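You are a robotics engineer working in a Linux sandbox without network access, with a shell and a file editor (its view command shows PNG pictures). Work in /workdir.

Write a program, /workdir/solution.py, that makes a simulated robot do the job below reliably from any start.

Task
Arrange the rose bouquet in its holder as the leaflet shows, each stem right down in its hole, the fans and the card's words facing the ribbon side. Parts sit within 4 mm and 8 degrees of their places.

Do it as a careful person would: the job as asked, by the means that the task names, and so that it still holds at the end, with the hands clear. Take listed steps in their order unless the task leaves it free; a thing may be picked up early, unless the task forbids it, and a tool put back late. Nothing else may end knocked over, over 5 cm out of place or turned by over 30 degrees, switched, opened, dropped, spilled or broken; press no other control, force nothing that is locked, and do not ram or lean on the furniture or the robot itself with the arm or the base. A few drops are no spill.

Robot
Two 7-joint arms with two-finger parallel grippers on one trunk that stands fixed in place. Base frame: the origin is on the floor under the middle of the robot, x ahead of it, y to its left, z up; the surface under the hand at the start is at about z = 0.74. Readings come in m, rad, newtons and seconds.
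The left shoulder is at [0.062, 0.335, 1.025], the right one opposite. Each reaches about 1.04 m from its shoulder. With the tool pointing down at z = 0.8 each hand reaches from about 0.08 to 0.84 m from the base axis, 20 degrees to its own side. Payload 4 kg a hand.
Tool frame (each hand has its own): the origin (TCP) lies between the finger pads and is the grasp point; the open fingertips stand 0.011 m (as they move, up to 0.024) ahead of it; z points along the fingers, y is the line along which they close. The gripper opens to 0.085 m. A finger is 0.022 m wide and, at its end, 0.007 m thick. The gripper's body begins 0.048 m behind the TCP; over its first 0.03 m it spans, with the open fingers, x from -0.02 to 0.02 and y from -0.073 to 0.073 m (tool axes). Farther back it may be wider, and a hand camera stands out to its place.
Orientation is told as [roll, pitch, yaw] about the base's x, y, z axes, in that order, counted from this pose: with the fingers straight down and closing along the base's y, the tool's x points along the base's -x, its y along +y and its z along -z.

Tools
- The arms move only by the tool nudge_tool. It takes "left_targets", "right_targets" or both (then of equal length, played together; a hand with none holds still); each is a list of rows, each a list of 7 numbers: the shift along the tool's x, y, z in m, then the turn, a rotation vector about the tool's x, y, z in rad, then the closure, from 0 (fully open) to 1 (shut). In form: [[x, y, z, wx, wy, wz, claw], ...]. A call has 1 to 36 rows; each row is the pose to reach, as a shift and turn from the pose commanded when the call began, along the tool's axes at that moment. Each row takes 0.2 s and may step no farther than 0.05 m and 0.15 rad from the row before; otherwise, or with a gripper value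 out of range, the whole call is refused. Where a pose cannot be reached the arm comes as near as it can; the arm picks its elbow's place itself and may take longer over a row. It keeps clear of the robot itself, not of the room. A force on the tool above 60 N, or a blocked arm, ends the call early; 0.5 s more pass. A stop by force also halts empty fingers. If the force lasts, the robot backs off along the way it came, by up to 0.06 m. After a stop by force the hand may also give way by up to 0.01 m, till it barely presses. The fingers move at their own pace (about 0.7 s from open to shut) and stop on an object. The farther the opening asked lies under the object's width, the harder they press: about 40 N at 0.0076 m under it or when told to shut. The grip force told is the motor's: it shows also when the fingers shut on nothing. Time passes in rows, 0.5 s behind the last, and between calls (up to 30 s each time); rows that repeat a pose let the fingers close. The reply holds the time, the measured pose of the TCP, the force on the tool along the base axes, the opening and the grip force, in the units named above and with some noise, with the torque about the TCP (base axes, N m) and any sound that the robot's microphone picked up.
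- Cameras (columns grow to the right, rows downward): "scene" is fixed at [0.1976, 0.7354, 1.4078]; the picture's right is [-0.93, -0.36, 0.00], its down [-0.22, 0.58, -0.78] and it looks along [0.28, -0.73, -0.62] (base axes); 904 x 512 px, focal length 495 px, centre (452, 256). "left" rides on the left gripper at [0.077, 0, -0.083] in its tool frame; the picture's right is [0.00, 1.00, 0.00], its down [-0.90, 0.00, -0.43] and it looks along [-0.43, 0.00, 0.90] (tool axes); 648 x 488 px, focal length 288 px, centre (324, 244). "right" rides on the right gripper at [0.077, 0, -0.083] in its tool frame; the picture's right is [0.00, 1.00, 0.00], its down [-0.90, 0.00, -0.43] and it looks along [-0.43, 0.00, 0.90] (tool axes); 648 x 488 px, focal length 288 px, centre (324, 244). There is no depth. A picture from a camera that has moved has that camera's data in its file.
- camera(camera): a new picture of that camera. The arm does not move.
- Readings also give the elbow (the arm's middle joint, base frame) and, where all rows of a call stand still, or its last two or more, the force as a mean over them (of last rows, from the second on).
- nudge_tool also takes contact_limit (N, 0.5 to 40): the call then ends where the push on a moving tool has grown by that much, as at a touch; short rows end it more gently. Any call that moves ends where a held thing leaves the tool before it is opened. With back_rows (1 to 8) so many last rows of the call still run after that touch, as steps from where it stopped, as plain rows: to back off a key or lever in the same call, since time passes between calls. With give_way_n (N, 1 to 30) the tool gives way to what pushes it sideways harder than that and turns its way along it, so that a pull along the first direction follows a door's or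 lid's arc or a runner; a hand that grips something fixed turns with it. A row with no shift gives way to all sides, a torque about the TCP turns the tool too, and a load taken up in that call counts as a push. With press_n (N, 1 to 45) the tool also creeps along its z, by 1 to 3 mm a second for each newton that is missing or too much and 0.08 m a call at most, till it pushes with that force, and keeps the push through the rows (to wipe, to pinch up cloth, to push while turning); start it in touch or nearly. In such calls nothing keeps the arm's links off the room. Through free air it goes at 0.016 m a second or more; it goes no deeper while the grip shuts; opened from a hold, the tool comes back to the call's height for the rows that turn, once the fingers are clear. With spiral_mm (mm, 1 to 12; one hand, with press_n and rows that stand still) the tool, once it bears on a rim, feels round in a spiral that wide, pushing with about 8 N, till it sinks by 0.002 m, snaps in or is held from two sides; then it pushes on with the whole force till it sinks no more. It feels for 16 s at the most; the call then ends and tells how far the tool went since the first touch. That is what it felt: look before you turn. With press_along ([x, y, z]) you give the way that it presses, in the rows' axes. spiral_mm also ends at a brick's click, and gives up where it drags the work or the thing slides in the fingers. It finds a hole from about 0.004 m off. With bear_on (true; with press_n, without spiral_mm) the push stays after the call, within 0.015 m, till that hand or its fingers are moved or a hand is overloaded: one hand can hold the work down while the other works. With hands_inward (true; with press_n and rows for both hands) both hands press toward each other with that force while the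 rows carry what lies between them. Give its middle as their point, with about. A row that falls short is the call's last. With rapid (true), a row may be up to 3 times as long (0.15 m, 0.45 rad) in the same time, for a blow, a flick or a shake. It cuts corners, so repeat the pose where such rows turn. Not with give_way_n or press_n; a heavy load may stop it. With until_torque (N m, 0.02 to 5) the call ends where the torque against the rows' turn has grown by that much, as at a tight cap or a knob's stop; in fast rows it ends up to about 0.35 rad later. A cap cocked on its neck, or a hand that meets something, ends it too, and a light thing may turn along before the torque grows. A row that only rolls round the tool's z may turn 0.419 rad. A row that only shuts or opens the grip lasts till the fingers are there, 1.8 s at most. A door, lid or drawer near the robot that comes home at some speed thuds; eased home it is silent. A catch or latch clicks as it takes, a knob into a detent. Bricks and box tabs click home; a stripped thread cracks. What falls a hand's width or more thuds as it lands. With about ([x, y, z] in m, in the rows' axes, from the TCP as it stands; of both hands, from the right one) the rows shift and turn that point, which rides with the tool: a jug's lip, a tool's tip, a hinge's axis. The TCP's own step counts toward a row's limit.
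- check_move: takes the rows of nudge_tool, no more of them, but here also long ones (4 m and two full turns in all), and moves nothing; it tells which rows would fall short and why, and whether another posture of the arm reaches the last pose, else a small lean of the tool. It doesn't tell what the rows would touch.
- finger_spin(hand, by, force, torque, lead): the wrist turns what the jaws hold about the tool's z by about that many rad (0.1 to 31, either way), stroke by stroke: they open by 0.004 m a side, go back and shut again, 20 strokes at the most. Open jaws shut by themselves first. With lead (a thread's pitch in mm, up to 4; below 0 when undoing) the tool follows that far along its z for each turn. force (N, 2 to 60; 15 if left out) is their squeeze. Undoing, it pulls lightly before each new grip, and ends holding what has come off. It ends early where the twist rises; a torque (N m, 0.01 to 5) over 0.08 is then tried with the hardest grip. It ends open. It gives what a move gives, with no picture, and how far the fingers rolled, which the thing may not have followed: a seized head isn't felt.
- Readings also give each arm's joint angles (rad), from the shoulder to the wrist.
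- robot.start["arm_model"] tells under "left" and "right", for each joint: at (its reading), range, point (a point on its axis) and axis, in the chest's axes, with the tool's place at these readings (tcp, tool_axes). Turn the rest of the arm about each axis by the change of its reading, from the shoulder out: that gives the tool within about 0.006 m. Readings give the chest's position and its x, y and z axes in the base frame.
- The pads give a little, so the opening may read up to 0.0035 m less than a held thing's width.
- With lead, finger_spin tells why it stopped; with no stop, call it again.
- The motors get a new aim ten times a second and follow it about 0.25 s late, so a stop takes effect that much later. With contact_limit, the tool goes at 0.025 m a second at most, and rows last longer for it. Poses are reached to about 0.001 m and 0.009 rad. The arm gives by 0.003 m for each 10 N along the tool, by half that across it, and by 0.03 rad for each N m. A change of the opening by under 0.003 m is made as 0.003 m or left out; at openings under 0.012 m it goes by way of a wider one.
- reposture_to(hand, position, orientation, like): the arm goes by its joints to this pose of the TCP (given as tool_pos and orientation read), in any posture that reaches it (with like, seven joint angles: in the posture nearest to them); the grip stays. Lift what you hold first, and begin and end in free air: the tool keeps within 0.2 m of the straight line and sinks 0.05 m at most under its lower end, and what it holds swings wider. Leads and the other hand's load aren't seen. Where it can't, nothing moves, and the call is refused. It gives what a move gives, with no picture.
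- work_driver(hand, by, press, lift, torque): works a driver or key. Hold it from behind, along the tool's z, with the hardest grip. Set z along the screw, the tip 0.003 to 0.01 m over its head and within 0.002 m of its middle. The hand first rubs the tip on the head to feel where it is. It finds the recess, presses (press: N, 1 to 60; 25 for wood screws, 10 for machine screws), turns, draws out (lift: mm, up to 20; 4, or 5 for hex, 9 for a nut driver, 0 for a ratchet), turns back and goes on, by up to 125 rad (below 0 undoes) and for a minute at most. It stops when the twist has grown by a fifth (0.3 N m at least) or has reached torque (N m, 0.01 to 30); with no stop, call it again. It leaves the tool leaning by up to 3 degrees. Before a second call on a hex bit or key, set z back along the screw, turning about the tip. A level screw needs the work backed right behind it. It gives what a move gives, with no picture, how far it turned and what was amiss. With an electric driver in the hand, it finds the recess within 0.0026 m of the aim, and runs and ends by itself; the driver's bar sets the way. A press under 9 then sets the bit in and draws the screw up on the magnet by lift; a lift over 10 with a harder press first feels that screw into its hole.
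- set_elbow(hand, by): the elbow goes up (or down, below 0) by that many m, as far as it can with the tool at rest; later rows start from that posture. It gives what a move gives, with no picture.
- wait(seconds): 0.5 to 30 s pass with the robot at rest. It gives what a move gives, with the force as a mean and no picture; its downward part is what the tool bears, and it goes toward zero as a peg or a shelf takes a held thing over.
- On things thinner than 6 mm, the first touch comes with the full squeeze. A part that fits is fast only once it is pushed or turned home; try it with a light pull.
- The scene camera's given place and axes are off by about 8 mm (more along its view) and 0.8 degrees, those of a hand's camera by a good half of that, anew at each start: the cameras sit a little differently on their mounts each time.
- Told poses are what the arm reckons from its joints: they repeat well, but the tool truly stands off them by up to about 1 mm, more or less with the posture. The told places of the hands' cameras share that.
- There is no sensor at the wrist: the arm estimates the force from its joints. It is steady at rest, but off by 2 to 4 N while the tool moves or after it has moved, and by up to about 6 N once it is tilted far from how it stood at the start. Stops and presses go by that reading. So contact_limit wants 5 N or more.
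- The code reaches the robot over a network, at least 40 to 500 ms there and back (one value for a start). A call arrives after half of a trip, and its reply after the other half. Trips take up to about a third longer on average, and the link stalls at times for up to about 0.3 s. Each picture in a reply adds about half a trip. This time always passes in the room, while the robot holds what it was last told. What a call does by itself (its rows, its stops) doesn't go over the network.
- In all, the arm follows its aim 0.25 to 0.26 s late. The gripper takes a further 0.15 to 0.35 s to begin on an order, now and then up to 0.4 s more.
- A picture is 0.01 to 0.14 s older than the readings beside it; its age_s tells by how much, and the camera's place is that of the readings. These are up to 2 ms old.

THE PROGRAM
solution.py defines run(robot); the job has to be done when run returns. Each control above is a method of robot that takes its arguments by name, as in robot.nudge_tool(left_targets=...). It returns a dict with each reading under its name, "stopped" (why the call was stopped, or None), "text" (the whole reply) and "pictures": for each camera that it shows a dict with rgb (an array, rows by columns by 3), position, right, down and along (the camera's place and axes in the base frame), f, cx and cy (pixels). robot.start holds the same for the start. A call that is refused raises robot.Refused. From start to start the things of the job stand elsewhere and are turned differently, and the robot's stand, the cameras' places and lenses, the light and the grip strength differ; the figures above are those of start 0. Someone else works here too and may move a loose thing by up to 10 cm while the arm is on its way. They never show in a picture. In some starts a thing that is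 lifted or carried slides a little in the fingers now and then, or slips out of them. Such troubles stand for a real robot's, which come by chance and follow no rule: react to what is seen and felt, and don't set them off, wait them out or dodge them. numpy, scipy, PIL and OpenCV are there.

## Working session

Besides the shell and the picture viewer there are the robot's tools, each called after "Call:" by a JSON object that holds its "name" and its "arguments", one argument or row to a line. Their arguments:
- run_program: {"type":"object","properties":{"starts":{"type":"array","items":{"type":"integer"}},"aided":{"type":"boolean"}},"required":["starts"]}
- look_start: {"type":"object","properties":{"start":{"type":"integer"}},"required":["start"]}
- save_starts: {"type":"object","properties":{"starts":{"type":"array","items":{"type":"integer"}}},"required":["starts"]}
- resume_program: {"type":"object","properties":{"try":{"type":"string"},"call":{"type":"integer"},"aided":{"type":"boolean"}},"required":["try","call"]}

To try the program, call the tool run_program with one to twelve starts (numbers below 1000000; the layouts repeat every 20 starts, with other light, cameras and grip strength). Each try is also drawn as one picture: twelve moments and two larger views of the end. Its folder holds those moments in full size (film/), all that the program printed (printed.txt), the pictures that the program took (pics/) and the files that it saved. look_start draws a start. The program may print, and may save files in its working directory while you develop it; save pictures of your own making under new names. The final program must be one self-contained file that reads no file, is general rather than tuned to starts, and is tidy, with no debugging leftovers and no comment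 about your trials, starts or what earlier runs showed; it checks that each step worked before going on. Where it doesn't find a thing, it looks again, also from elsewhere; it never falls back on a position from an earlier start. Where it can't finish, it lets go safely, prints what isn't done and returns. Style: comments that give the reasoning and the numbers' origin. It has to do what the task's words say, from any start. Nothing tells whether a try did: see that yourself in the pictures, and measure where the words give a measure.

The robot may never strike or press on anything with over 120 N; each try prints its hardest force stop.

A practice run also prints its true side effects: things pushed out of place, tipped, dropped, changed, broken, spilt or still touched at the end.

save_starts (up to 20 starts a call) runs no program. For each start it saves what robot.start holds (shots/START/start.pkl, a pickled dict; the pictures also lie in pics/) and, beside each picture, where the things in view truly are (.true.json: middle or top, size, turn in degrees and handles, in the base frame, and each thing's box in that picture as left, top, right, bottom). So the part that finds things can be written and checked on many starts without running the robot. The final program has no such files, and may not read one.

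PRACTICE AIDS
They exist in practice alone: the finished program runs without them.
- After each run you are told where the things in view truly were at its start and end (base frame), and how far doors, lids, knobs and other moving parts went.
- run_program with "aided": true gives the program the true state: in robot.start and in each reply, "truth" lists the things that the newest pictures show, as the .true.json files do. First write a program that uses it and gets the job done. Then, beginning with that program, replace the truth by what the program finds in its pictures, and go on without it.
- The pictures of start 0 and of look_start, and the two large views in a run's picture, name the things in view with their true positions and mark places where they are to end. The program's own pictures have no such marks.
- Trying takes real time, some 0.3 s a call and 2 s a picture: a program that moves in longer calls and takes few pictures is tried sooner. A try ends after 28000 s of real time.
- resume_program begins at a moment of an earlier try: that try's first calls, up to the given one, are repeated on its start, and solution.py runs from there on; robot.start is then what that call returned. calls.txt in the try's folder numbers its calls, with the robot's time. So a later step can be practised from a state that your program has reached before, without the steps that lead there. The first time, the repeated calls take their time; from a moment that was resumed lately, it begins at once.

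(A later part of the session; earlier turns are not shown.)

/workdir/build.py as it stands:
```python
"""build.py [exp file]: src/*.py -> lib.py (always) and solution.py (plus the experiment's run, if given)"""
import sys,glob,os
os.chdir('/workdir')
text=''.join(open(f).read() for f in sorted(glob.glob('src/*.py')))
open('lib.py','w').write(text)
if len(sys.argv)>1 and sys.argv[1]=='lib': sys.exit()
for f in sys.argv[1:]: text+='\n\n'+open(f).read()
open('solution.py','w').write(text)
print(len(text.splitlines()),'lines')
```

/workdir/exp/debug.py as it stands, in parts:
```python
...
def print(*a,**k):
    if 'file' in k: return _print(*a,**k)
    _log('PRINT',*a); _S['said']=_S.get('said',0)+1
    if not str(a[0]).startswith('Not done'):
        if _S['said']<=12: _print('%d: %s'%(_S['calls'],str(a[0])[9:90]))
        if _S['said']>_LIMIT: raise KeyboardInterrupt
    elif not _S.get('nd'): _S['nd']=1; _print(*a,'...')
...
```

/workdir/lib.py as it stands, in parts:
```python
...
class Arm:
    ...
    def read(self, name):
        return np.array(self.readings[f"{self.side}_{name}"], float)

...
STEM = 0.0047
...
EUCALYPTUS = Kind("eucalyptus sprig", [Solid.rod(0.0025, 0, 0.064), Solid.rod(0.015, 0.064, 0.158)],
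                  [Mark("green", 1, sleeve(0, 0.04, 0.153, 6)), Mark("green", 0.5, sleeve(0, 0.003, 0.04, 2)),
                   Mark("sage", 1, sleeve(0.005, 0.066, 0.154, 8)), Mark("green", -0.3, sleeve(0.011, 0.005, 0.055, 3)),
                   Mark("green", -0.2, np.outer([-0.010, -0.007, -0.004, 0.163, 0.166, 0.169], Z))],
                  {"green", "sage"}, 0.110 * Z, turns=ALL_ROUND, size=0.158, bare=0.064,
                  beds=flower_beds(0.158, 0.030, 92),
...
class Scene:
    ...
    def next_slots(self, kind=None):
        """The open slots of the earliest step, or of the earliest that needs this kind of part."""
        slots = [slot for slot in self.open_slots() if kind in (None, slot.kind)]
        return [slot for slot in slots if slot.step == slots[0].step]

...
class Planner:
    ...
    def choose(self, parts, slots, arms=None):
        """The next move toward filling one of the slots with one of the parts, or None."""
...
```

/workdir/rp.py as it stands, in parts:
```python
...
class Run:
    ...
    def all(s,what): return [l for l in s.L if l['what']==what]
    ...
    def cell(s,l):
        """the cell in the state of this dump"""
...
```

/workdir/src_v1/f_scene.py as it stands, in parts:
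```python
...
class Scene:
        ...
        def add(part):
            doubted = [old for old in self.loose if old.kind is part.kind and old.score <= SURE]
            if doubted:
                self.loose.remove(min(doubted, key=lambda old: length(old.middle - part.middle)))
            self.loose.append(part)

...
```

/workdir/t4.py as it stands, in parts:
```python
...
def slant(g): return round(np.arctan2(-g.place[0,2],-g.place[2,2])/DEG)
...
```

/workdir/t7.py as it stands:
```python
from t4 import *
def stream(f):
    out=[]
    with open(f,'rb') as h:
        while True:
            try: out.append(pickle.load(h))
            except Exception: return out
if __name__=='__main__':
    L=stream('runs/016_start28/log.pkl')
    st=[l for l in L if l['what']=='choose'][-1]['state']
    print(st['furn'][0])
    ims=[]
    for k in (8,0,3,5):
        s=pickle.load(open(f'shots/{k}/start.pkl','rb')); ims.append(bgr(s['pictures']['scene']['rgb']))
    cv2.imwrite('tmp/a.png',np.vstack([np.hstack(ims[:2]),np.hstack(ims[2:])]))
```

```bash
cd /workdir; grep -A9 "> seat eucal" runs/036_start148/trace.txt | cut -c1-170 | head -12; python3 - <<'EOF'
import glob,re
for f in sorted(glob.glob('runs/0[23][0-9]*/trace.txt')):
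    if int(f[5:8])<27: continue
    L=open(f).read().split('\n')
    for i,l in enumerate(L):
        if '> seat eucal' in l:
            seg=[]
            for m in L[i+1:i+40]:
                seg.append(m)
                if '> let_go' in m or 'SETBACK' in m: break
            mv=[m for m in seg if re.search(r'nudge \d',m)]
            ends=[('T' if re.search(r'g\d+ \S',m) else '-') for m in mv]
            off=re.search(r'off \[(.*?)\]',' '.join(seg)); w=re.findall(r' w([\d.]+) ',' '.join(mv))
            lost=any('is not to be seen in its place' in m and 'eucal' in m for m in L[i:i+120])
            print(f[5:-10],l[:4],''.join(ends),'w',w[0],w[-1],'off',off and off.group(1).split()[-1],'SETB' if 'SETBACK' in seg[-1] else '','LOST' if lost else '')
EOF
```

```text
1181 1890.8  > seat eucalyptus sprig in hole 1 of the back row goal [0.3649 0.0891 0.794 ]
1186 1899.5   < moved holder moved False 0.45 pics [1186] [0.0s]
1187 1905.3      r nudge 6.0 [0.3647 0.088  0.986 ] F [ 0.2 -0.7  3. ] w31.2 g24 
1188 1906.2      r nudge 6.0 [0.3636 0.089  0.9861] F [ 1.3 -1.   2.7] w31.2 g23 
1190 1913.2      r nudge 6.0 [0.3638 0.0885 0.9541] F [ 0.3 -1.1  0.2] w31.2 g24 
1191 1916.4      r nudge 7.0 [0.3647 0.0895 0.9385] F [ 1.3 -0.7  2.3] w31.2 g24 stopped in row 13 (right hand): the force on the tool changed by as mu
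1192 1917.4   > let_go off [ 0.5  0.7 -3.9] mm
1193 1919.0       r nudge  [0.3647 0.0894 0.939 ] F [ 1.2 -0.7  1.1] w34.8 g0 
1194 1921.7  > choose 1
1194 1921.7  < choose right eucal@[ 0.589 -0.248  0.827] t4 s0.91 slant 15 w0.031 cost 1.8 -> eucalyptus sprig in hole 5 of the back row [2.7s]
--
1242 1991.1  > seat eucalyptus sprig in hole 5 of the back row goal [0.5426 0.1198 0.794 ]
028_start147 1215 --- w 4.8 4.8 off 9.5  
028_start147 1375 ---T w 26.0 25.6 off -1.4  
028_start157  998 --- w 4.9 4.9 off 5.4  
028_start157 1066 --- w 4.9 4.9 off 8.  
028_start159 1052 ---T w 25.3 25.3 off -1.5  
028_start159 1214 ---T w 25.3 25.3 off -2.5  
028_start160 1016 ---T w 31.6 31.6 off -4.2  
028_start160 1078 --- w 4.8 4.8 off 8.2  
028_start162 1029 --- w 4.7 4.7 off 6.4  
028_start162 1175 ---T w 25.3 25.3 off -1.6  
030_start158  310 --- w 5.0 5.0 off 5.6  
030_start158  589 ---T w 29.7 29.0 off -1.3  
033_start161 1132 --- w 4.9 4.9 off 7.5  
033_start161 1274 ---- w 28.1 27.5 off -8.9  
033_start163 1003 --- w 4.8 4.8 off 4.4  
033_start163 1103 --- w 4.8 4.8 off 4.  
033_start164  988 ---T w 31.7 31.4 off -3.2  
033_start164 1073 --- w 4.8 4.8 off 6.6  
033_start165  944 ---T w 31.3 31.3 off -0.3  
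033_start165 1087 --TTTTTTT w 24.4 24.4 off None SETB 
033_start165 1142 ---T w 24.4 24.4 off 1.7  
033_start166  976 --- w 4.8 4.8 off 4.8  
033_start166 1075 --- w 4.8 4.8 off 5.5  
033_start178 1208 --- w 4.8 4.8 off 1.7  
033_start178 1266 --- w 4.8 4.8 off 7.  
036_start148 1181 ---T w 31.2 31.2 off -3.9  
036_start148 1242 ---T w 29.6 29.6 off -4.2  
036_start155 1172 --- w 4.7 4.7 off 5.9  
036_start155 1615 ---T w 23.0 23.0 off -2.  
036_start174 1134 --- w 4.7 4.7 off 6.3  
036_start174 1413 ---T w 29.2 29.2 off -2.2  
036_start175 1124 --- w 4.7 4.7 off 5.9  
036_start175 1284 ---T w 13.6 13.6 off -3.4  
036_start176 1033 ---T w 31.6 31.6 off -2.5  
036_start176 1176 ---T w 25.6 25.6 off -3.4  
036_start188 1949 ---- w 31.6 31.2 off -10.  
036_start188 2056 ---T w 30.0 30.0 off -3.9  
```

```bash
cd /workdir; cp -r src tmp/src_b038; cat > solution.py <<'EOF'
import numpy as np
def run(robot):
    print(robot.start.get("stopped"), robot.start.get("left_tool_pos"), robot.start.get("left_orientation"), robot.start.get("left_wrist_force"), robot.start.get("left_gripper_width"))
    for name in ("left", "scene"):
        r = robot.camera(camera=name)
        print([t for t in r.get("truth", []) if "euc" in t["name"]])
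EOF
```

```text
(no output)
```

Call:
{"name": "resume_program", "arguments": {
  "try": "037_start205",
  "call": 1108,
  "aided": true
}}

```text
start 205: the program ran to its end; ended at 2087 s after 2 calls; force stops 0; side effects: bouquet sprig9 is still touched; picture: runs/038_start205/film.png
truly, at the start (base frame, m): bouquet holder middle [0.495, 0.103, 0.775], turned 7.0 degrees; low foam strip middle [0.32, 0.271, 0.77], turned 85.0 degrees; medium foam strip middle [0.427, 0.353, 0.78], turned -96.0 degrees; tall foam strip middle [0.528, 0.471, 0.789], turned 84.0 degrees; short rose middle [0.311, -0.096, 0.756], turned 98.0 degrees; short rose middle [0.344, -0.231, 0.802], turned -89.0 degrees; short rose middle [0.345, -0.309, 0.802], turned -89.0 degrees; short rose middle [0.419, -0.151, 0.802], turned -89.0 degrees; short rose middle [0.421, -0.23, 0.802], turned -89.0 degrees; short rose middle [0.454, -0.287, 0.764], turned 8.0 degrees; short rose middle [0.497, -0.15, 0.802], turned -89.0 degrees; short rose middle [0.498, -0.227, 0.802], turned -89.0 degrees; short rose middle [0.549, -0.408, 0.755], turned -8.0 degrees; eucalyptus sprig middle [0.558, -0.111, 0.766], turned 49.0 degrees; eucalyptus sprig middle [0.576, -0.226, 0.827], turned -89.0 degrees; card pick middle [0.571, -0.309, 0.828], turned -89.0 degrees
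truly, at the end (base frame, m): bouquet holder middle [0.495, 0.103, 0.775], turned 7.0 degrees; low foam strip middle [0.504, 0.048, 0.768], turned -173.0 degrees; medium foam strip middle [0.497, 0.096, 0.778], turned -173.0 degrees; tall foam strip middle [0.492, 0.144, 0.786], turned 7.0 degrees; short rose middle [0.556, 0.055, 0.808], turned -80.0 degrees; short rose middle [0.453, 0.04, 0.808], turned -65.0 degrees; short rose middle [0.522, 0.098, 0.828], turned -62.0 degrees; short rose middle [0.503, 0.046, 0.808], turned -72.0 degrees; short rose middle [0.472, 0.094, 0.828], turned -70.0 degrees; short rose middle [0.448, 0.137, 0.844], turned 46.0 degrees; short rose middle [0.421, 0.086, 0.828], turned -38.0 degrees; short rose middle [0.576, 0.104, 0.828], turned -100.0 degrees; short rose middle [0.536, 0.148, 0.844], turned -137.0 degrees; eucalyptus sprig middle [0.582, 0.155, 0.869], turned -65.0 degrees; eucalyptus sprig middle [0.405, 0.135, 0.869], turned -57.0 degrees; card pick middle [0.571, -0.309, 0.828], turned -89.0 degrees
stopped in row 13 (left hand): the force on the tool changed by as much as was asked; the commanded pose now lies on the row's line, as far along as the tool got [0.5771, 0.1575, 0.9375] [-0.011, 0.264, 2.744] [0.0, -2.4, 0.8] 0.0248
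[{'name': 'eucalyptus sprig', 'centre': [0.582, 0.155, 0.869], 'size': [0.038, 0.036, 0.158], 'yaw': -65.0, 'tilt': 1, 'foot_top_z': [0.79, 0.948]}, {'name': 'eucalyptus sprig', 'centre': [0.405, 0.135, 0.869], 'size': [0.038, 0.036, 0.158], 'yaw': -57.0, 'tilt': 2, 'foot_top_z': [0.789, 0.949]}]
[{'name': 'eucalyptus sprig', 'centre': [0.582, 0.155, 0.869], 'size': [0.038, 0.036, 0.158], 'yaw': -65.0, 'tilt': 1, 'foot_top_z': [0.79, 0.948]}, {'name': 'eucalyptus sprig', 'centre': [0.405, 0.135, 0.869], 'size': [0.038, 0.036, 0.158], 'yaw': -57.0, 'tilt': 2, 'foot_top_z': [0.789, 0.949]}]
```

```bash
cd /workdir; grep -n "class Grip" -A28 src/d_things.py; grep -n "^EUCALYPTUS" -B8 -A14 src/d_things.py; grep -n "def set_opening" -A16 src/c_arm.py; grep -n "def finger_solids" -A22 src/*.py | head -60; ls runs/038_start205/pics
```

```text
28:class Grip:
29-    """A way to hold a part."""
30-    place: np.ndarray      # the tool's pose in the part's frame
31-    width: float           # the part's width there
32-    cost: float
33-    final: bool            # whether the part can be set into the holder with it
34-
35-    @property
36-    def opening(self):
37-        """5 mm to spare on each side covers the error of a close look."""
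38-        return np.clip(self.width + 0.010, 0.016, FULL_OPENING)
39-
40-    @property
41-    def release(self):
42-        """Fingers that let go are centred on the part and need less room."""
43-        return np.clip(self.width + 0.006, 0.013, FULL_OPENING)
44-
45-
46-def grips(height, width, slants, reaches, final, flips=(0,), cost=0.0):
47-    """Grips across the part's y at a point of its z. The tool comes from above, slanted about that y
48-    by so many degrees, and the fingertips reach so far past the point; the first reach is the best."""
49-    found = []
50-    for slant, (rank, reach), flip in itertools.product(slants, enumerate(reaches), flips):
51-        axes = turn(flip * Z) @ turn(slant * DEG * Y) @ TOOL_AT_REST
52-        place = pose(height * Z + axes[:, 2] * (reach - fingertip(width)), axes)
53-        found.append(Grip(place, width, cost + 0.4 * rank + final * abs(slant) / 50, final))
54-    return found
55-
56-
167-                + grips(0.094, 0.041, both_ways(75, 90, 110, 130), (0.012, 0.007), False)
168-                + grips(0.094, 0.041, both_ways(80, 95), (0.002, -0.002), False, cost=3)     # between the rack's rails
169-                + grips(0.030, STEM, both_ways(90, 103), (0.006, 0.004), False, cost=0.5)
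170-                + grips(0.022, STEM, both_ways(60, 77, 120, 135, 150), (0.005, 0.001), False, cost=0.5))
171-
172-
173-RED, PINK, WHITE = ROSES = rose("red"), rose("pink"), rose("white")
174-
175:EUCALYPTUS = Kind("eucalyptus sprig", [Solid.rod(0.0025, 0, 0.064), Solid.rod(0.015, 0.064, 0.158)],
176-                  [Mark("green", 1, sleeve(0, 0.04, 0.153, 6)), Mark("green", 0.5, sleeve(0, 0.003, 0.04, 2)),
177-                   Mark("sage", 1, sleeve(0.005, 0.066, 0.154, 8)), Mark("green", -0.3, sleeve(0.011, 0.005, 0.055, 3)),
178-                   Mark("green", -0.2, np.outer([-0.010, -0.007, -0.004, 0.163, 0.166, 0.169], Z))],
179-                  {"green", "sage"}, 0.110 * Z, turns=ALL_ROUND, size=0.158, bare=0.064,
180-                  beds=flower_beds(0.158, 0.030, 92),
181-                  # Its round leaves hold well only in pads that run along them, so it is rather taken by the stem.
182-                  grips=grips(0.136, 0.029, [0], (0.011,), True)
183-                  + grips(0.045, STEM, both_ways(62, 70, 78), (0.006,), True, cost=-0.4)
184-                  + grips(0.035, STEM, both_ways(45, 53), (0.005,), True, cost=0.5)
185-                  + grips(0.136, 0.031, both_ways(15), (0.011,), True, cost=1)
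186-                  + grips(0.136, 0.033, both_ways(30, 45, 60), (0.011,), True, cost=6)
187-                  + [grip for height in (0.02, 0.045) for grip in grips(height, STEM, both_ways(65, 90, 115), (0.006, 0.003), False, cost=0.3)]
188-                  + [grip for height in (0.085, 0.11, 0.13) for grip in grips(height, 0.034, both_ways(65, 90, 115), (0.012, 0.008), False, cost=2.5)])
189-
261:    def set_opening(self, opening):
262-        """Foam that gives under the fingers may end the call early, as if it had left them."""
263-        self.opening = opening
264-        if self.nudge(np.array([self.tool] * 3)):
265-            self.nudge(np.array([self.tool] * 3))
266-
267-    def holds_something(self):
268-        """Empty fingers shut to nothing, and without force while they are on their way. The reading is
269-        noisy by 0.5 mm, and the card only 2 mm thick."""
270-        for _ in range(4):
271-            if self.width > 0.0012 and self.read("grasp_force") > 5:
272-                return True
273-            self.call("wait", seconds=0.5)
274-        return False
275-
276-    def keeps_to(self, way, solids):
277-        """Whether the arm can be left to pass each of these postures when it is told only their tool poses.
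src/c_arm.py:30:def finger_solids(opening):
src/c_arm.py-31-    """Both fingers in the tool frame: a thin end, the thicker rest of the pad, and the knuckle."""
src/c_arm.py-32-    tip, inner = fingertip(opening), opening / 2
src/c_arm.py-33-    return [Solid.box((-wide, wide), (side * inner, side * (inner + thick)), (tip - back, tip - front))
src/c_arm.py-34-            for side in (-1, 1)
src/c_arm.py-35-            for wide, thick, front, back in ((0.011, 0.007, 0, 0.007), (0.011, 0.013, 0.007, 0.039),
src/c_arm.py-36-                                             (0.018, 0.034, 0.039, 0.065))]
src/c_arm.py-37-
src/c_arm.py-38-
src/c_arm.py-39-# The rest of the hand in the tool frame, measured in pictures that the other hand took of it.
src/c_arm.py-40-HAND_SOLIDS = [
src/c_arm.py-41-    Solid.box((-0.020, 0.020), (-0.074, 0.074), (-0.085, -0.046)),    # palm and finger links
src/c_arm.py-42-    Solid.rod(0.040, -0.15, -0.075),                                   # motor housing
src/c_arm.py-43-    Solid.box((-0.057, -0.03), (-0.018, 0.018), (-0.120, -0.081)),    # connector
src/c_arm.py-44-    Solid.box((0.03, 0.100), (-0.022, 0.022), (-0.118, -0.080)),      # camera on its bracket
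src/c_arm.py-45-    Solid.box((0.03, 0.082), (-0.046, 0.046), (-0.168, -0.138)),      # module on the wrist
src/c_arm.py-46-    Solid.rod(0.048, -0.33, -0.15),                                    # wrist
src/c_arm.py-47-]
src/c_arm.py-48-HAND_SKINS = [solid.skin(0.02 if solid.half[2] > 0.05 else 0.013) for solid in HAND_SOLIDS]
src/c_arm.py-49-LINK_RADIUS = 0.055
src/c_arm.py-50-AMPLE_ROOM = 0.025                       # covers the corners that the arm cuts between rows
src/c_arm.py-51-ELBOW_PLAY = 0.10                        # how far the elbow may stray from the plan when the arm picks its place
src/c_arm.py-52-HIGH_POSTURE = [0.1, 0, 1.4, 0, 1.5]     # joints 2 to 6 with the hand drawn back, high over the table
1176_left.json
1176_left.png
1177_scene.json
1177_scene.png
```

```bash
cd /workdir; cat > solution.py <<'EOF'
import numpy as np
def run(robot):
    def tell(tag, r, names=("left",)):
        for name in names:
            p = robot.camera(camera=name)
        print(tag, r.get("stopped"), r.get("left_tool_pos"), r.get("left_wrist_force"), r.get("left_gripper_width"), r.get("left_grasp_force"),
              [(t["centre"], t["tilt"]) for t in p.get("truth", []) if "euc" in t["name"] and t["centre"][0] > 0.5])
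    tell("start", robot.start)
    robot.nudge_tool(left_targets=[[0, 0, -0.001, 0, 0, 0, 1]])
    claw = 1 - 0.037 / 0.0853
    tell("open", robot.nudge_tool(left_targets=[[0, 0, 0, 0, 0, 0, claw]] * 3))
    tell("away", robot.nudge_tool(left_targets=[[0, 0, -0.006 * n, 0, 0, 0, claw] for n in range(1, 11)]), ("scene", "left"))
    tell("wait", robot.wait(seconds=1))
EOF
```

```text
(no output)
```

Call:
{"name": "resume_program", "arguments": {
  "try": "037_start205",
  "call": 1108,
  "aided": true
}}

```text
start 205: the program ran to its end; ended at 2095 s after 9 calls; force stops 0; side effects: none; picture: runs/039_start205/film.png
truly, at the start (base frame, m): bouquet holder middle [0.495, 0.103, 0.775], turned 7.0 degrees; low foam strip middle [0.32, 0.271, 0.77], turned 85.0 degrees; medium foam strip middle [0.427, 0.353, 0.78], turned -96.0 degrees; tall foam strip middle [0.528, 0.471, 0.789], turned 84.0 degrees; short rose middle [0.311, -0.096, 0.756], turned 98.0 degrees; short rose middle [0.344, -0.231, 0.802], turned -89.0 degrees; short rose middle [0.345, -0.309, 0.802], turned -89.0 degrees; short rose middle [0.419, -0.151, 0.802], turned -89.0 degrees; short rose middle [0.421, -0.23, 0.802], turned -89.0 degrees; short rose middle [0.454, -0.287, 0.764], turned 8.0 degrees; short rose middle [0.497, -0.15, 0.802], turned -89.0 degrees; short rose middle [0.498, -0.227, 0.802], turned -89.0 degrees; short rose middle [0.549, -0.408, 0.755], turned -8.0 degrees; eucalyptus sprig middle [0.558, -0.111, 0.766], turned 49.0 degrees; eucalyptus sprig middle [0.576, -0.226, 0.827], turned -89.0 degrees; card pick middle [0.571, -0.309, 0.828], turned -89.0 degrees
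truly, at the end (base frame, m): bouquet holder middle [0.495, 0.103, 0.775], turned 7.0 degrees; low foam strip middle [0.503, 0.048, 0.768], turned -173.0 degrees; medium foam strip middle [0.497, 0.096, 0.778], turned -173.0 degrees; tall foam strip middle [0.489, 0.143, 0.788], turned 7.0 degrees; short rose middle [0.556, 0.055, 0.808], turned -80.0 degrees; short rose middle [0.453, 0.04, 0.808], turned -65.0 degrees; short rose middle [0.522, 0.097, 0.828], turned -62.0 degrees; short rose middle [0.503, 0.046, 0.808], turned -72.0 degrees; short rose middle [0.472, 0.094, 0.828], turned -70.0 degrees; short rose middle [0.445, 0.136, 0.848], turned 46.0 degrees; short rose middle [0.421, 0.086, 0.828], turned -38.0 degrees; short rose middle [0.576, 0.104, 0.828], turned -100.0 degrees; short rose middle [0.534, 0.147, 0.848], turned -137.0 degrees; eucalyptus sprig middle [0.528, 0.204, 0.755], turned -77.0 degrees; eucalyptus sprig middle [0.402, 0.13, 0.873], turned -57.0 degrees; card pick middle [0.571, -0.309, 0.828], turned -89.0 degrees
start stopped in row 13 (left hand): the force on the tool changed by as much as was asked; the commanded pose now lies on the row's line, as far along as the tool got [0.5771, 0.1575, 0.9375] [0.0, -2.4, 0.8] 0.0248 29.6 [([0.582, 0.155, 0.869], 1)]
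open None [0.5767, 0.1572, 0.938] [0.7, -0.9, -1.8] 0.0372 0.1 [([0.581, 0.151, 0.871], 2)]
away None [0.5619, 0.1632, 0.9963] [-0.4, -1.8, -4.0] 0.0372 0.1 [([0.528, 0.204, 0.755], 92)]
wait None [0.5619, 0.163, 0.9961] [-0.4, -1.8, -4.0] 0.0372 0.1 [([0.528, 0.204, 0.755], 92)]
```

```bash
cd /workdir; python3 - <<'EOF'
import cv2,glob,numpy as np
fs=sorted(glob.glob('runs/039_start205/pics/*left.png')); print(fs)
cv2.imwrite('tmp/a.png',np.hstack([cv2.imread(f)[100:460,120:530] for f in fs[:3]]))
EOF
sed -i 's|0.037 / 0.0853|0.050 / 0.0853|' solution.py
```

```text
['runs/039_start205/pics/1177_left.png', 'runs/039_start205/pics/1180_left.png', 'runs/039_start205/pics/1183_left.png', 'runs/039_start205/pics/1185_left.png']
```

Call:
{"name": "resume_program", "arguments": {
  "try": "037_start205",
  "call": 1108,
  "aided": true
}}

```text
start 205: the program ran to its end; ended at 2096 s after 9 calls; force stops 0; side effects: bouquet sprig9 is still touched; picture: runs/040_start205/film.png
truly, at the start (base frame, m): bouquet holder middle [0.495, 0.103, 0.775], turned 7.0 degrees; low foam strip middle [0.32, 0.271, 0.77], turned 85.0 degrees; medium foam strip middle [0.427, 0.353, 0.78], turned -96.0 degrees; tall foam strip middle [0.528, 0.471, 0.789], turned 84.0 degrees; short rose middle [0.311, -0.096, 0.756], turned 98.0 degrees; short rose middle [0.344, -0.231, 0.802], turned -89.0 degrees; short rose middle [0.345, -0.309, 0.802], turned -89.0 degrees; short rose middle [0.419, -0.151, 0.802], turned -89.0 degrees; short rose middle [0.421, -0.23, 0.802], turned -89.0 degrees; short rose middle [0.454, -0.287, 0.764], turned 8.0 degrees; short rose middle [0.497, -0.15, 0.802], turned -89.0 degrees; short rose middle [0.498, -0.227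, 0.802], turned -89.0 degrees; short rose middle [0.549, -0.408, 0.755], turned -8.0 degrees; eucalyptus sprig middle [0.558, -0.111, 0.766], turned 49.0 degrees; eucalyptus sprig middle [0.576, -0.226, 0.827], turned -89.0 degrees; card pick middle [0.571, -0.309, 0.828], turned -89.0 degrees
truly, at the end (base frame, m): bouquet holder middle [0.495, 0.103, 0.775], turned 7.0 degrees; low foam strip middle [0.503, 0.048, 0.768], turned -173.0 degrees; medium foam strip middle [0.497, 0.096, 0.778], turned -173.0 degrees; tall foam strip middle [0.489, 0.143, 0.788], turned 7.0 degrees; short rose middle [0.556, 0.055, 0.808], turned -80.0 degrees; short rose middle [0.453, 0.04, 0.808], turned -65.0 degrees; short rose middle [0.522, 0.097, 0.828], turned -62.0 degrees; short rose middle [0.503, 0.046, 0.808], turned -72.0 degrees; short rose middle [0.472, 0.094, 0.828], turned -70.0 degrees; short rose middle [0.443, 0.136, 0.848], turned 45.0 degrees; short rose middle [0.421, 0.086, 0.828], turned -38.0 degrees; short rose middle [0.576, 0.104, 0.828], turned -99.0 degrees; short rose middle [0.534, 0.146, 0.848], turned -137.0 degrees; eucalyptus sprig middle [0.563, 0.138, 0.928], turned -76.0 degrees; eucalyptus sprig middle [0.402, 0.13, 0.873], turned -57.0 degrees; card pick middle [0.571, -0.309, 0.828], turned -89.0 degrees
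start stopped in row 13 (left hand): the force on the tool changed by as much as was asked; the commanded pose now lies on the row's line, as far along as the tool got [0.5771, 0.1575, 0.9375] [0.0, -2.4, 0.8] 0.0248 29.6 [([0.582, 0.155, 0.869], 1)]
open None [0.5765, 0.1579, 0.9386] [-0.1, -0.9, -1.8] 0.0504 0.1 [([0.578, 0.146, 0.874], 3)]
away None [0.5619, 0.1638, 0.9964] [-0.8, -1.9, -3.4] 0.0504 0.1 [([0.563, 0.138, 0.928], 13)]
wait None [0.5619, 0.1635, 0.9961] [-0.9, -2.0, -3.5] 0.0504 0.0 [([0.563, 0.138, 0.928], 13)]
```

View /workdir/tmp/a.png

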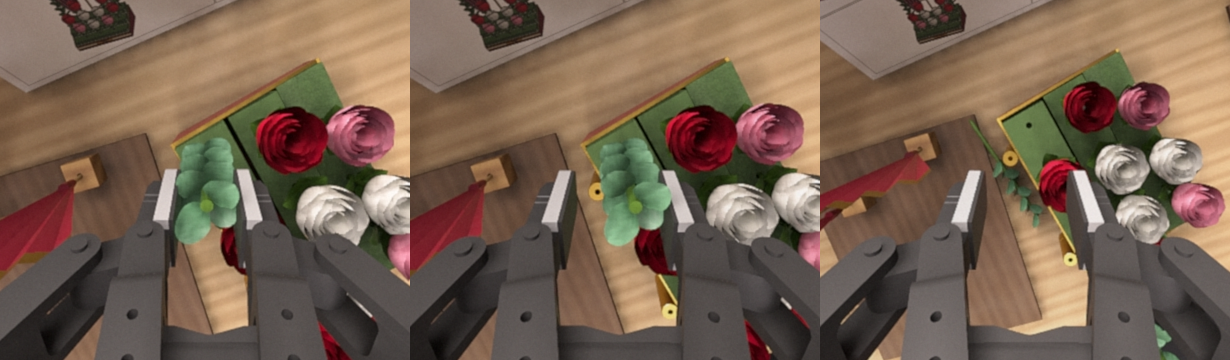

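```bash
cd /workdir; cat > solution.py <<'EOF'
import numpy as np
def run(robot):
    def tell(tag, r, names=("left",)):
        for name in names:
            p = robot.camera(camera=name)
        print(tag, r.get("stopped"), r.get("left_tool_pos"), r.get("left_wrist_force"), r.get("left_gripper_width"),
              [(t["centre"], t["tilt"]) for t in p.get("truth", []) if "euc" in t["name"] and t["centre"][0] > 0.5])
    robot.nudge_tool(left_targets=[[0, 0, -0.001, 0, 0, 0, 1]])
    for w in (0.05, 0.06, 0.07, 0.08):
        claw = 1 - w / 0.0853
        tell("open", robot.nudge_tool(left_targets=[[0, 0, 0, 0, 0, 0, claw]] * 3))
    tell("away", robot.nudge_tool(left_targets=[[0, 0, -0.006 * n, 0, 0, 0, claw] for n in range(1, 11)]))
EOF
```

```text
(no output)
```

Call:
{"name": "resume_program", "arguments": {
  "try": "037_start205",
  "call": 1108,
  "aided": true
}}

```text
start 205: the program ran to its end; ended at 2099 s after 11 calls; force stops 0; side effects: none; picture: runs/041_start205/film.png
truly, at the start (base frame, m): bouquet holder middle [0.495, 0.103, 0.775], turned 7.0 degrees; low foam strip middle [0.32, 0.271, 0.77], turned 85.0 degrees; medium foam strip middle [0.427, 0.353, 0.78], turned -96.0 degrees; tall foam strip middle [0.528, 0.471, 0.789], turned 84.0 degrees; short rose middle [0.311, -0.096, 0.756], turned 98.0 degrees; short rose middle [0.344, -0.231, 0.802], turned -89.0 degrees; short rose middle [0.345, -0.309, 0.802], turned -89.0 degrees; short rose middle [0.419, -0.151, 0.802], turned -89.0 degrees; short rose middle [0.421, -0.23, 0.802], turned -89.0 degrees; short rose middle [0.454, -0.287, 0.764], turned 8.0 degrees; short rose middle [0.497, -0.15, 0.802], turned -89.0 degrees; short rose middle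 [0.498, -0.227, 0.802], turned -89.0 degrees; short rose middle [0.549, -0.408, 0.755], turned -8.0 degrees; eucalyptus sprig middle [0.558, -0.111, 0.766], turned 49.0 degrees; eucalyptus sprig middle [0.576, -0.226, 0.827], turned -89.0 degrees; card pick middle [0.571, -0.309, 0.828], turned -89.0 degrees
truly, at the end (base frame, m): bouquet holder middle [0.495, 0.103, 0.775], turned 7.0 degrees; low foam strip middle [0.503, 0.048, 0.768], turned -173.0 degrees; medium foam strip middle [0.497, 0.096, 0.778], turned -173.0 degrees; tall foam strip middle [0.49, 0.143, 0.788], turned 6.0 degrees; short rose middle [0.556, 0.055, 0.808], turned -80.0 degrees; short rose middle [0.453, 0.04, 0.808], turned -65.0 degrees; short rose middle [0.522, 0.097, 0.828], turned -62.0 degrees; short rose middle [0.503, 0.046, 0.808], turned -72.0 degrees; short rose middle [0.471, 0.094, 0.828], turned -70.0 degrees; short rose middle [0.446, 0.139, 0.848], turned 44.0 degrees; short rose middle [0.421, 0.085, 0.828], turned -38.0 degrees; short rose middle [0.576, 0.103, 0.828], turned -100.0 degrees; short rose middle [0.535, 0.149, 0.848], turned -138.0 degrees; eucalyptus sprig middle [0.573, 0.144, 0.892], turned -65.0 degrees; eucalyptus sprig middle [0.403, 0.135, 0.873], turned -58.0 degrees; card pick middle [0.571, -0.309, 0.828], turned -89.0 degrees
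open None [0.5764, 0.1574, 0.9384] [0.5, -2.2, -2.2] 0.0504 [([0.578, 0.146, 0.873], 3)]
open None [0.5764, 0.1575, 0.9384] [0.4, -2.3, -2.9] 0.0604 [([0.577, 0.143, 0.876], 6)]
open None [0.5765, 0.1575, 0.9384] [0.7, -2.3, -2.9] 0.0704 [([0.576, 0.141, 0.879], 8)]
open None [0.5766, 0.1576, 0.9383] [0.4, -2.0, -2.7] 0.08 [([0.575, 0.137, 0.883], 9)]
away None [0.5616, 0.1631, 0.9961] [0.0, 0.1, -2.2] 0.0804 [([0.573, 0.144, 0.892], 10)]
```

```bash
cd /workdir; cat > tmp/lp.py <<'EOF'
import cv2,glob,numpy as np,sys
d=sorted(glob.glob('/workdir/runs/*_start205'))[-1]
fs=sorted(glob.glob(d+'/pics/*left.png'))
cv2.imwrite('/workdir/tmp/a.png',np.hstack([cv2.imread(f)[140:420,174:474] for f in fs[:6]]))
EOF
python3 tmp/lp.py
```

```text
(no output)
```

View /workdir/tmp/a.png

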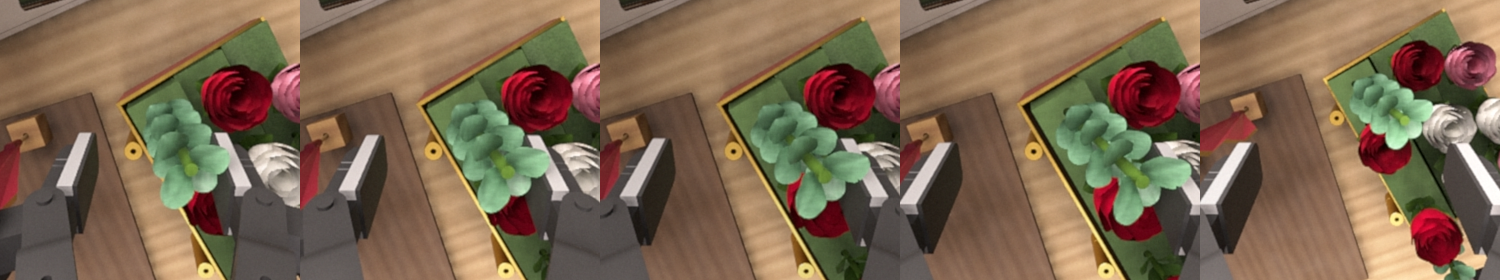

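```bash
cd /workdir; cat > solution.py <<'EOF'
import numpy as np
from scipy.spatial.transform import Rotation
SIGN = 1
def run(robot):
    def tell(tag, r, names=("left",)):
        for name in names:
            p = robot.camera(camera=name)
        print(tag, r.get("stopped"), r.get("left_tool_pos"), r.get("left_wrist_force"), r.get("left_gripper_width"),
              [(t["centre"], t["tilt"]) for t in p.get("truth", []) if "euc" in t["name"] and t["centre"][0] > 0.5])
    R = Rotation.from_euler("xyz", robot.start["left_orientation"]).as_matrix() @ np.diag([-1, 1, -1])
    way = R[:, 0] * [1, 1, 0]; way = SIGN * R.T @ way / np.linalg.norm(way)
    robot.nudge_tool(left_targets=[[0, 0, -0.001, 0, 0, 0, 1]])
    claw = 1 - 0.037 / 0.0853
    tell("open", robot.nudge_tool(left_targets=[[0, 0, 0, 0, 0, 0, claw]] * 3))
    for _ in range(4):
        tell("aside", robot.nudge_tool(left_targets=[[*(0.005 * n * way), 0, 0, 0, claw] for n in range(1, 3)]))
    tell("away", robot.nudge_tool(left_targets=[[0, 0, -0.006 * n, 0, 0, 0, claw] for n in range(1, 11)]))
EOF
```

```text
(no output)
```

Call:
{"name": "resume_program", "arguments": {
  "try": "037_start205",
  "call": 1108,
  "aided": true
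}}

```text
start 205: the program ran to its end; ended at 2099 s after 13 calls; force stops 0; side effects: none; picture: runs/042_start205/film.png
truly, at the start (base frame, m): bouquet holder middle [0.495, 0.103, 0.775], turned 7.0 degrees; low foam strip middle [0.32, 0.271, 0.77], turned 85.0 degrees; medium foam strip middle [0.427, 0.353, 0.78], turned -96.0 degrees; tall foam strip middle [0.528, 0.471, 0.789], turned 84.0 degrees; short rose middle [0.311, -0.096, 0.756], turned 98.0 degrees; short rose middle [0.344, -0.231, 0.802], turned -89.0 degrees; short rose middle [0.345, -0.309, 0.802], turned -89.0 degrees; short rose middle [0.419, -0.151, 0.802], turned -89.0 degrees; short rose middle [0.421, -0.23, 0.802], turned -89.0 degrees; short rose middle [0.454, -0.287, 0.764], turned 8.0 degrees; short rose middle [0.497, -0.15, 0.802], turned -89.0 degrees; short rose middle [0.498, -0.227, 0.802], turned -89.0 degrees; short rose middle [0.549, -0.408, 0.755], turned -8.0 degrees; eucalyptus sprig middle [0.558, -0.111, 0.766], turned 49.0 degrees; eucalyptus sprig middle [0.576, -0.226, 0.827], turned -89.0 degrees; card pick middle [0.571, -0.309, 0.828], turned -89.0 degrees
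truly, at the end (base frame, m): bouquet holder middle [0.495, 0.103, 0.775], turned 7.0 degrees; low foam strip middle [0.504, 0.048, 0.768], turned -173.0 degrees; medium foam strip middle [0.497, 0.095, 0.778], turned -173.0 degrees; tall foam strip middle [0.492, 0.14, 0.795], turned 8.0 degrees; short rose middle [0.556, 0.055, 0.808], turned -80.0 degrees; short rose middle [0.453, 0.04, 0.808], turned -65.0 degrees; short rose middle [0.522, 0.097, 0.828], turned -61.0 degrees; short rose middle [0.503, 0.046, 0.808], turned -72.0 degrees; short rose middle [0.472, 0.093, 0.828], turned -69.0 degrees; short rose middle [0.452, 0.129, 0.858], turned 46.0 degrees; short rose middle [0.421, 0.084, 0.828], turned -37.0 degrees; short rose middle [0.576, 0.104, 0.828], turned -99.0 degrees; short rose middle [0.542, 0.141, 0.852], turned -137.0 degrees; eucalyptus sprig middle [0.589, 0.146, 0.874], turned -64.0 degrees; eucalyptus sprig middle [0.411, 0.121, 0.885], turned -57.0 degrees; card pick middle [0.571, -0.309, 0.828], turned -89.0 degrees
open None [0.5765, 0.1575, 0.9385] [0.4, -2.0, -2.0] 0.0372 [([0.58, 0.151, 0.872], 2)]
aside None [0.5855, 0.153, 0.9386] [-1.8, -2.2, -0.7] 0.0376 [([0.586, 0.147, 0.873], 5)]
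aside None [0.5937, 0.1499, 0.939] [-4.3, -1.9, 1.0] 0.0376 [([0.591, 0.145, 0.874], 9)]
aside None [0.6037, 0.1456, 0.9376] [-0.4, -1.9, -2.1] 0.0372 [([0.589, 0.146, 0.874], 7)]
aside None [0.613, 0.1422, 0.938] [-1.4, -1.4, -1.4] 0.0372 [([0.589, 0.146, 0.874], 7)]
away None [0.5989, 0.1477, 0.9965] [1.2, -1.5, -1.4] 0.0372 [([0.589, 0.146, 0.874], 7)]
```

```bash
cd /workdir; python3 tmp/lp.py; cp tmp/a.png tmp/b.png; sed -i 's/SIGN = 1/SIGN = -1/' solution.py
```

```text
(no output)
```

Call:
{"name": "resume_program", "arguments": {
  "try": "037_start205",
  "call": 1108,
  "aided": true
}}

```text
start 205: the program ran to its end; ended at 2099 s after 13 calls; force stops 0; side effects: none; picture: runs/043_start205/film.png
truly, at the start (base frame, m): bouquet holder middle [0.495, 0.103, 0.775], turned 7.0 degrees; low foam strip middle [0.32, 0.271, 0.77], turned 85.0 degrees; medium foam strip middle [0.427, 0.353, 0.78], turned -96.0 degrees; tall foam strip middle [0.528, 0.471, 0.789], turned 84.0 degrees; short rose middle [0.311, -0.096, 0.756], turned 98.0 degrees; short rose middle [0.344, -0.231, 0.802], turned -89.0 degrees; short rose middle [0.345, -0.309, 0.802], turned -89.0 degrees; short rose middle [0.419, -0.151, 0.802], turned -89.0 degrees; short rose middle [0.421, -0.23, 0.802], turned -89.0 degrees; short rose middle [0.454, -0.287, 0.764], turned 8.0 degrees; short rose middle [0.497, -0.15, 0.802], turned -89.0 degrees; short rose middle [0.498, -0.227, 0.802], turned -89.0 degrees; short rose middle [0.549, -0.408, 0.755], turned -8.0 degrees; eucalyptus sprig middle [0.558, -0.111, 0.766], turned 49.0 degrees; eucalyptus sprig middle [0.576, -0.226, 0.827], turned -89.0 degrees; card pick middle [0.571, -0.309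, 0.828], turned -89.0 degrees
truly, at the end (base frame, m): bouquet holder middle [0.495, 0.103, 0.775], turned 7.0 degrees; low foam strip middle [0.503, 0.048, 0.768], turned -173.0 degrees; medium foam strip middle [0.497, 0.096, 0.778], turned -173.0 degrees; tall foam strip middle [0.489, 0.144, 0.788], turned 7.0 degrees; short rose middle [0.556, 0.055, 0.808], turned -80.0 degrees; short rose middle [0.453, 0.04, 0.808], turned -65.0 degrees; short rose middle [0.522, 0.098, 0.828], turned -62.0 degrees; short rose middle [0.503, 0.046, 0.808], turned -72.0 degrees; short rose middle [0.472, 0.094, 0.828], turned -70.0 degrees; short rose middle [0.444, 0.137, 0.848], turned 45.0 degrees; short rose middle [0.421, 0.086, 0.828], turned -38.0 degrees; short rose middle [0.576, 0.104, 0.828], turned -100.0 degrees; short rose middle [0.534, 0.148, 0.848], turned -137.0 degrees; eucalyptus sprig middle [0.581, 0.157, 0.873], turned -82.0 degrees; eucalyptus sprig middle [0.402, 0.131, 0.873], turned -57.0 degrees; card pick middle [0.571, -0.309, 0.828], turned -89.0 degrees
open None [0.5765, 0.1575, 0.9385] [0.4, -2.0, -2.0] 0.0372 [([0.58, 0.151, 0.872], 2)]
aside None [0.5677, 0.1614, 0.9395] [2.5, -3.1, -0.6] 0.0372 [([0.575, 0.154, 0.873], 3)]
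aside None [0.5572, 0.1655, 0.9382] [0.3, -3.2, -1.4] 0.0372 [([0.581, 0.157, 0.873], 3)]
aside None [0.5488, 0.1695, 0.9387] [0.2, -2.5, -2.2] 0.0372 [([0.581, 0.157, 0.873], 3)]
aside None [0.5395, 0.1736, 0.9381] [0.2, -1.7, -1.6] 0.0372 [([0.581, 0.157, 0.873], 3)]
away None [0.5248, 0.1784, 0.9961] [0.8, -1.8, -1.0] 0.0372 [([0.581, 0.157, 0.873], 3)]
```

```bash
cd /workdir; python3 tmp/lp.py; python3 -c "
import cv2,numpy as np
cv2.imwrite('tmp/a.png',np.vstack([cv2.imread('tmp/b.png'),cv2.imread('tmp/a.png')]))"
```

```text
(no output)
```

View /workdir/tmp/a.png

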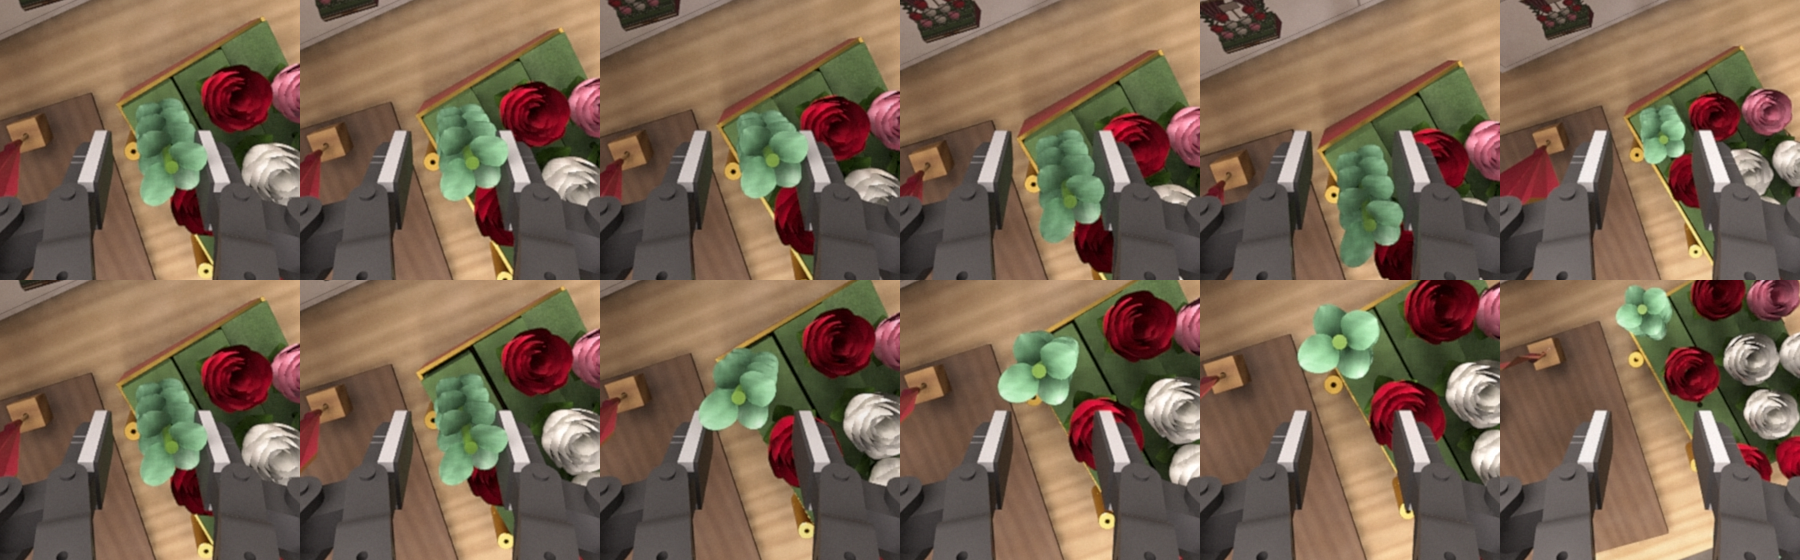

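```bash
cd /workdir; python3 build.py; cat > tmp/leaf.py <<'EOF'
import sys; sys.path.insert(0,'/workdir')
from rp import *
leafs=[g for g in EUCALYPTUS.grips if g.final and g.width>STEM and g.cost<3]; base=[g.cost for g in leafs]
for name in sys.argv[1:]:
    r=Run(name); C=r.all('choose'); seen=set()
    for l in C:
        kinds={l['state']['loose'][i][0] for i in l['parts']}
        if kinds!={'eucalyptus sprig'}: continue
        key=(sum(t is not None for _,t in l['state']['slots']),sum(l['state']['loose'][i][4] for i in l['parts']))
        if key in seen: continue
        seen.add(key); out=[]
        for extra in (0,1.2,2.2):
            for g,b in zip(leafs,base): object.__setattr__(g,'cost',max(b,extra+0.5*(b>0)))
            c=r.cell(l); sc=c.scene; P=Planner(c); P.failures=list(l['failures'])
            p=P.choose([sc.loose[i] for i in l['parts']],sc.next_slots())
            out.append('None' if not p else f"{p.arm.side[0]} {'st' if p.part.standing else 'ly'} {'DRAG' if not p.grip else ('stem' if p.grip.width<=STEM else 'LEAF')+str(slant(p.grip))} {p.cost:.1f} {'lay' if not p.slot else 'park' if p.slot.board else ''}")
            if extra==0 and 'LEAF' not in out[0] and 'park' not in out[0] and 'lay' not in out[0]: break
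        print(name[-3:],l['call'],' | '.join(out),flush=True)
EOF
(python3 tmp/leaf.py 036_start174 036_start175 036_start176 036_start188 036_start148 036_start155 028_start147 028_start159 > tmp/l1.txt 2>&1 &) ; sleep 3; time python3 tmp/leaf.py 033_start161 033_start163 033_start164 033_start165 033_start166 033_start178 028_start160 028_start162 > tmp/l2.txt 2>&1; sleep 20; cat tmp/l1.txt tmp/l2.txt
```

```text
2641 lines
174 971 r ly stem-62 1.8 
174 1148 r ly stem-90 2.9 lay | r ly stem-90 2.9 lay | r ly stem-90 2.9 lay
174 1178 r ly stem65 6.1 park | r ly stem65 6.1 park | r ly stem65 6.1 park
174 1273 l ly stem-78 3.1 
174 1352 r st LEAF15 1.8  | r st LEAF15 2.2  | r st LEAF15 3.2 
175 1072 r ly stem-70 2.0 
175 1139 r ly LEAF90 5.5 lay | r ly LEAF90 5.5 lay | r ly LEAF90 5.5 lay
175 1174 r ly stem65 5.9 park | r ly stem65 5.9 park | r ly stem65 5.9 park
175 1232 l st LEAF15 1.8  | l st LEAF15 2.2  | l st LEAF15 3.2 
176 984 r st LEAF0 0.5  | r st LEAF0 1.7  | r st stem62 2.3 
176 1046 r ly LEAF-90 6.4 lay | r ly LEAF-90 6.4 lay | r ly LEAF-90 6.4 lay
176 1074 r ly stem65 6.1 park | r ly stem65 6.1 park | r ly stem65 6.1 park
176 1130 r st LEAF15 1.8  | r st LEAF15 2.2  | r st LEAF15 3.2 
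188 1899 r st LEAF0 0.4  | r st LEAF0 1.6  | r st LEAF0 2.6 
188 1965 r st LEAF15 1.8  | r st LEAF15 2.2  | r st LEAF15 3.2 
148 1133 r st LEAF0 0.5  | r st LEAF0 1.7  | r st LEAF0 2.7 
148 1194 r st LEAF15 1.8  | r st LEAF15 2.2  | r st LEAF15 3.2 
155 1129 r ly stem78 3.6 
161 1083 r ly stem-70 2.3 
161 1144 r ly stem90 2.9 lay | r ly stem90 2.9 lay | r ly stem90 2.9 lay
161 1178 r ly stem65 5.8 park | r ly stem65 5.8 park | r ly stem65 5.8 park
161 1223 r st LEAF15 1.8  | r st LEAF15 2.2  | r st LEAF15 3.2 
163 911 r ly stem-62 3.3 
163 969 r ly stem62 2.6 
163 1018 r ly LEAF90 5.6 lay | r ly LEAF90 5.6 lay | r ly LEAF90 5.6 lay
163 1049 r ly stem-70 3.1 
164 942 r st LEAF0 0.5  | r st LEAF0 1.7  | r st LEAF0 2.7 
164 1001 r ly stem-90 2.9 lay | r ly stem-90 2.9 lay | r ly stem-90 2.9 lay
165 896 r st LEAF0 0.5  | r st LEAF0 1.7  | r st LEAF0 2.7 
165 957 r ly stem90 2.9 lay | r ly stem90 2.9 lay | r ly stem90 2.9 lay
165 988 r ly stem65 5.9 park | r ly stem65 5.9 park | r ly stem65 5.9 park
165 1035 l st LEAF15 1.8  | l st LEAF15 2.2  | l st LEAF15 3.2 
166 875 r ly stem-90 3.7 lay | r ly stem-90 3.7 lay | r ly stem-90 3.7 lay
166 929 r ly stem-70 2.0 
166 990 r ly stem115 3.4 lay | r ly stem115 3.4 lay | r ly stem115 3.4 lay
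166 1021 r ly stem-70 2.0 
178 1124 r ly stem-115 3.7 lay | r ly stem-115 3.7 lay | r ly stem-115 3.7 lay
178 1159 r ly stem-70 2.0 
178 1220 r ly stem90 3.0 lay | r ly stem90 3.0 lay | r ly stem90 3.0 lay
160 970 r st LEAF0 0.5  | r st LEAF0 1.7  | r st LEAF0 2.7 
160 1029 r ly stem-62 2.3 
162 978 r ly stem78 2.6 
162 1043 r ly stem90 3.3 lay | r ly stem90 3.3 lay | r ly stem90 3.3 lay
162 1076 r ly stem65 6.0 park | r ly stem65 6.0 park | r ly stem65 6.0 park
162 1126 r st LEAF0 0.4  | r st LEAF0 1.6  | r st LEAF0 2.6 
real	8m8.158s
user	8m1.683s
sys	0m1.647s
```

```bash
cd /workdir; cp solution.py tmp/sol_b038.py; cat > solution.py <<'EOF'
import numpy as np
from scipy.spatial.transform import Rotation
def run(robot):
    def tell(tag, r, names=("left",)):
        for name in names:
            p = robot.camera(camera=name)
        print(tag, r.get("stopped"), r.get("left_tool_pos"), r.get("left_wrist_force"), r.get("left_gripper_width"),
              [(t["centre"], t["tilt"]) for t in p.get("truth", []) if "euc" in t["name"] and t["centre"][0] > 0.5])
    R = Rotation.from_euler("xyz", robot.start["left_orientation"]).as_matrix() @ np.diag([-1, 1, -1])
    way = R.T @ [0, 0, -1]
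    robot.nudge_tool(left_targets=[[0, 0, -0.001, 0, 0, 0, 1]])
    claw = 1 - 0.044 / 0.0853
    tell("open", robot.nudge_tool(left_targets=[[0, 0, 0, 0, 0, 0, claw]] * 3))
    for _ in range(4):
        tell("down", robot.nudge_tool(left_targets=[[*(0.0015 * n * way), 0, 0, 0, claw] for n in range(1, 3)]))
    tell("away", robot.nudge_tool(left_targets=[[0, 0, -0.006 * n, 0, 0, 0, claw] for n in range(1, 13)]))
EOF
```

```text
(no output)
```

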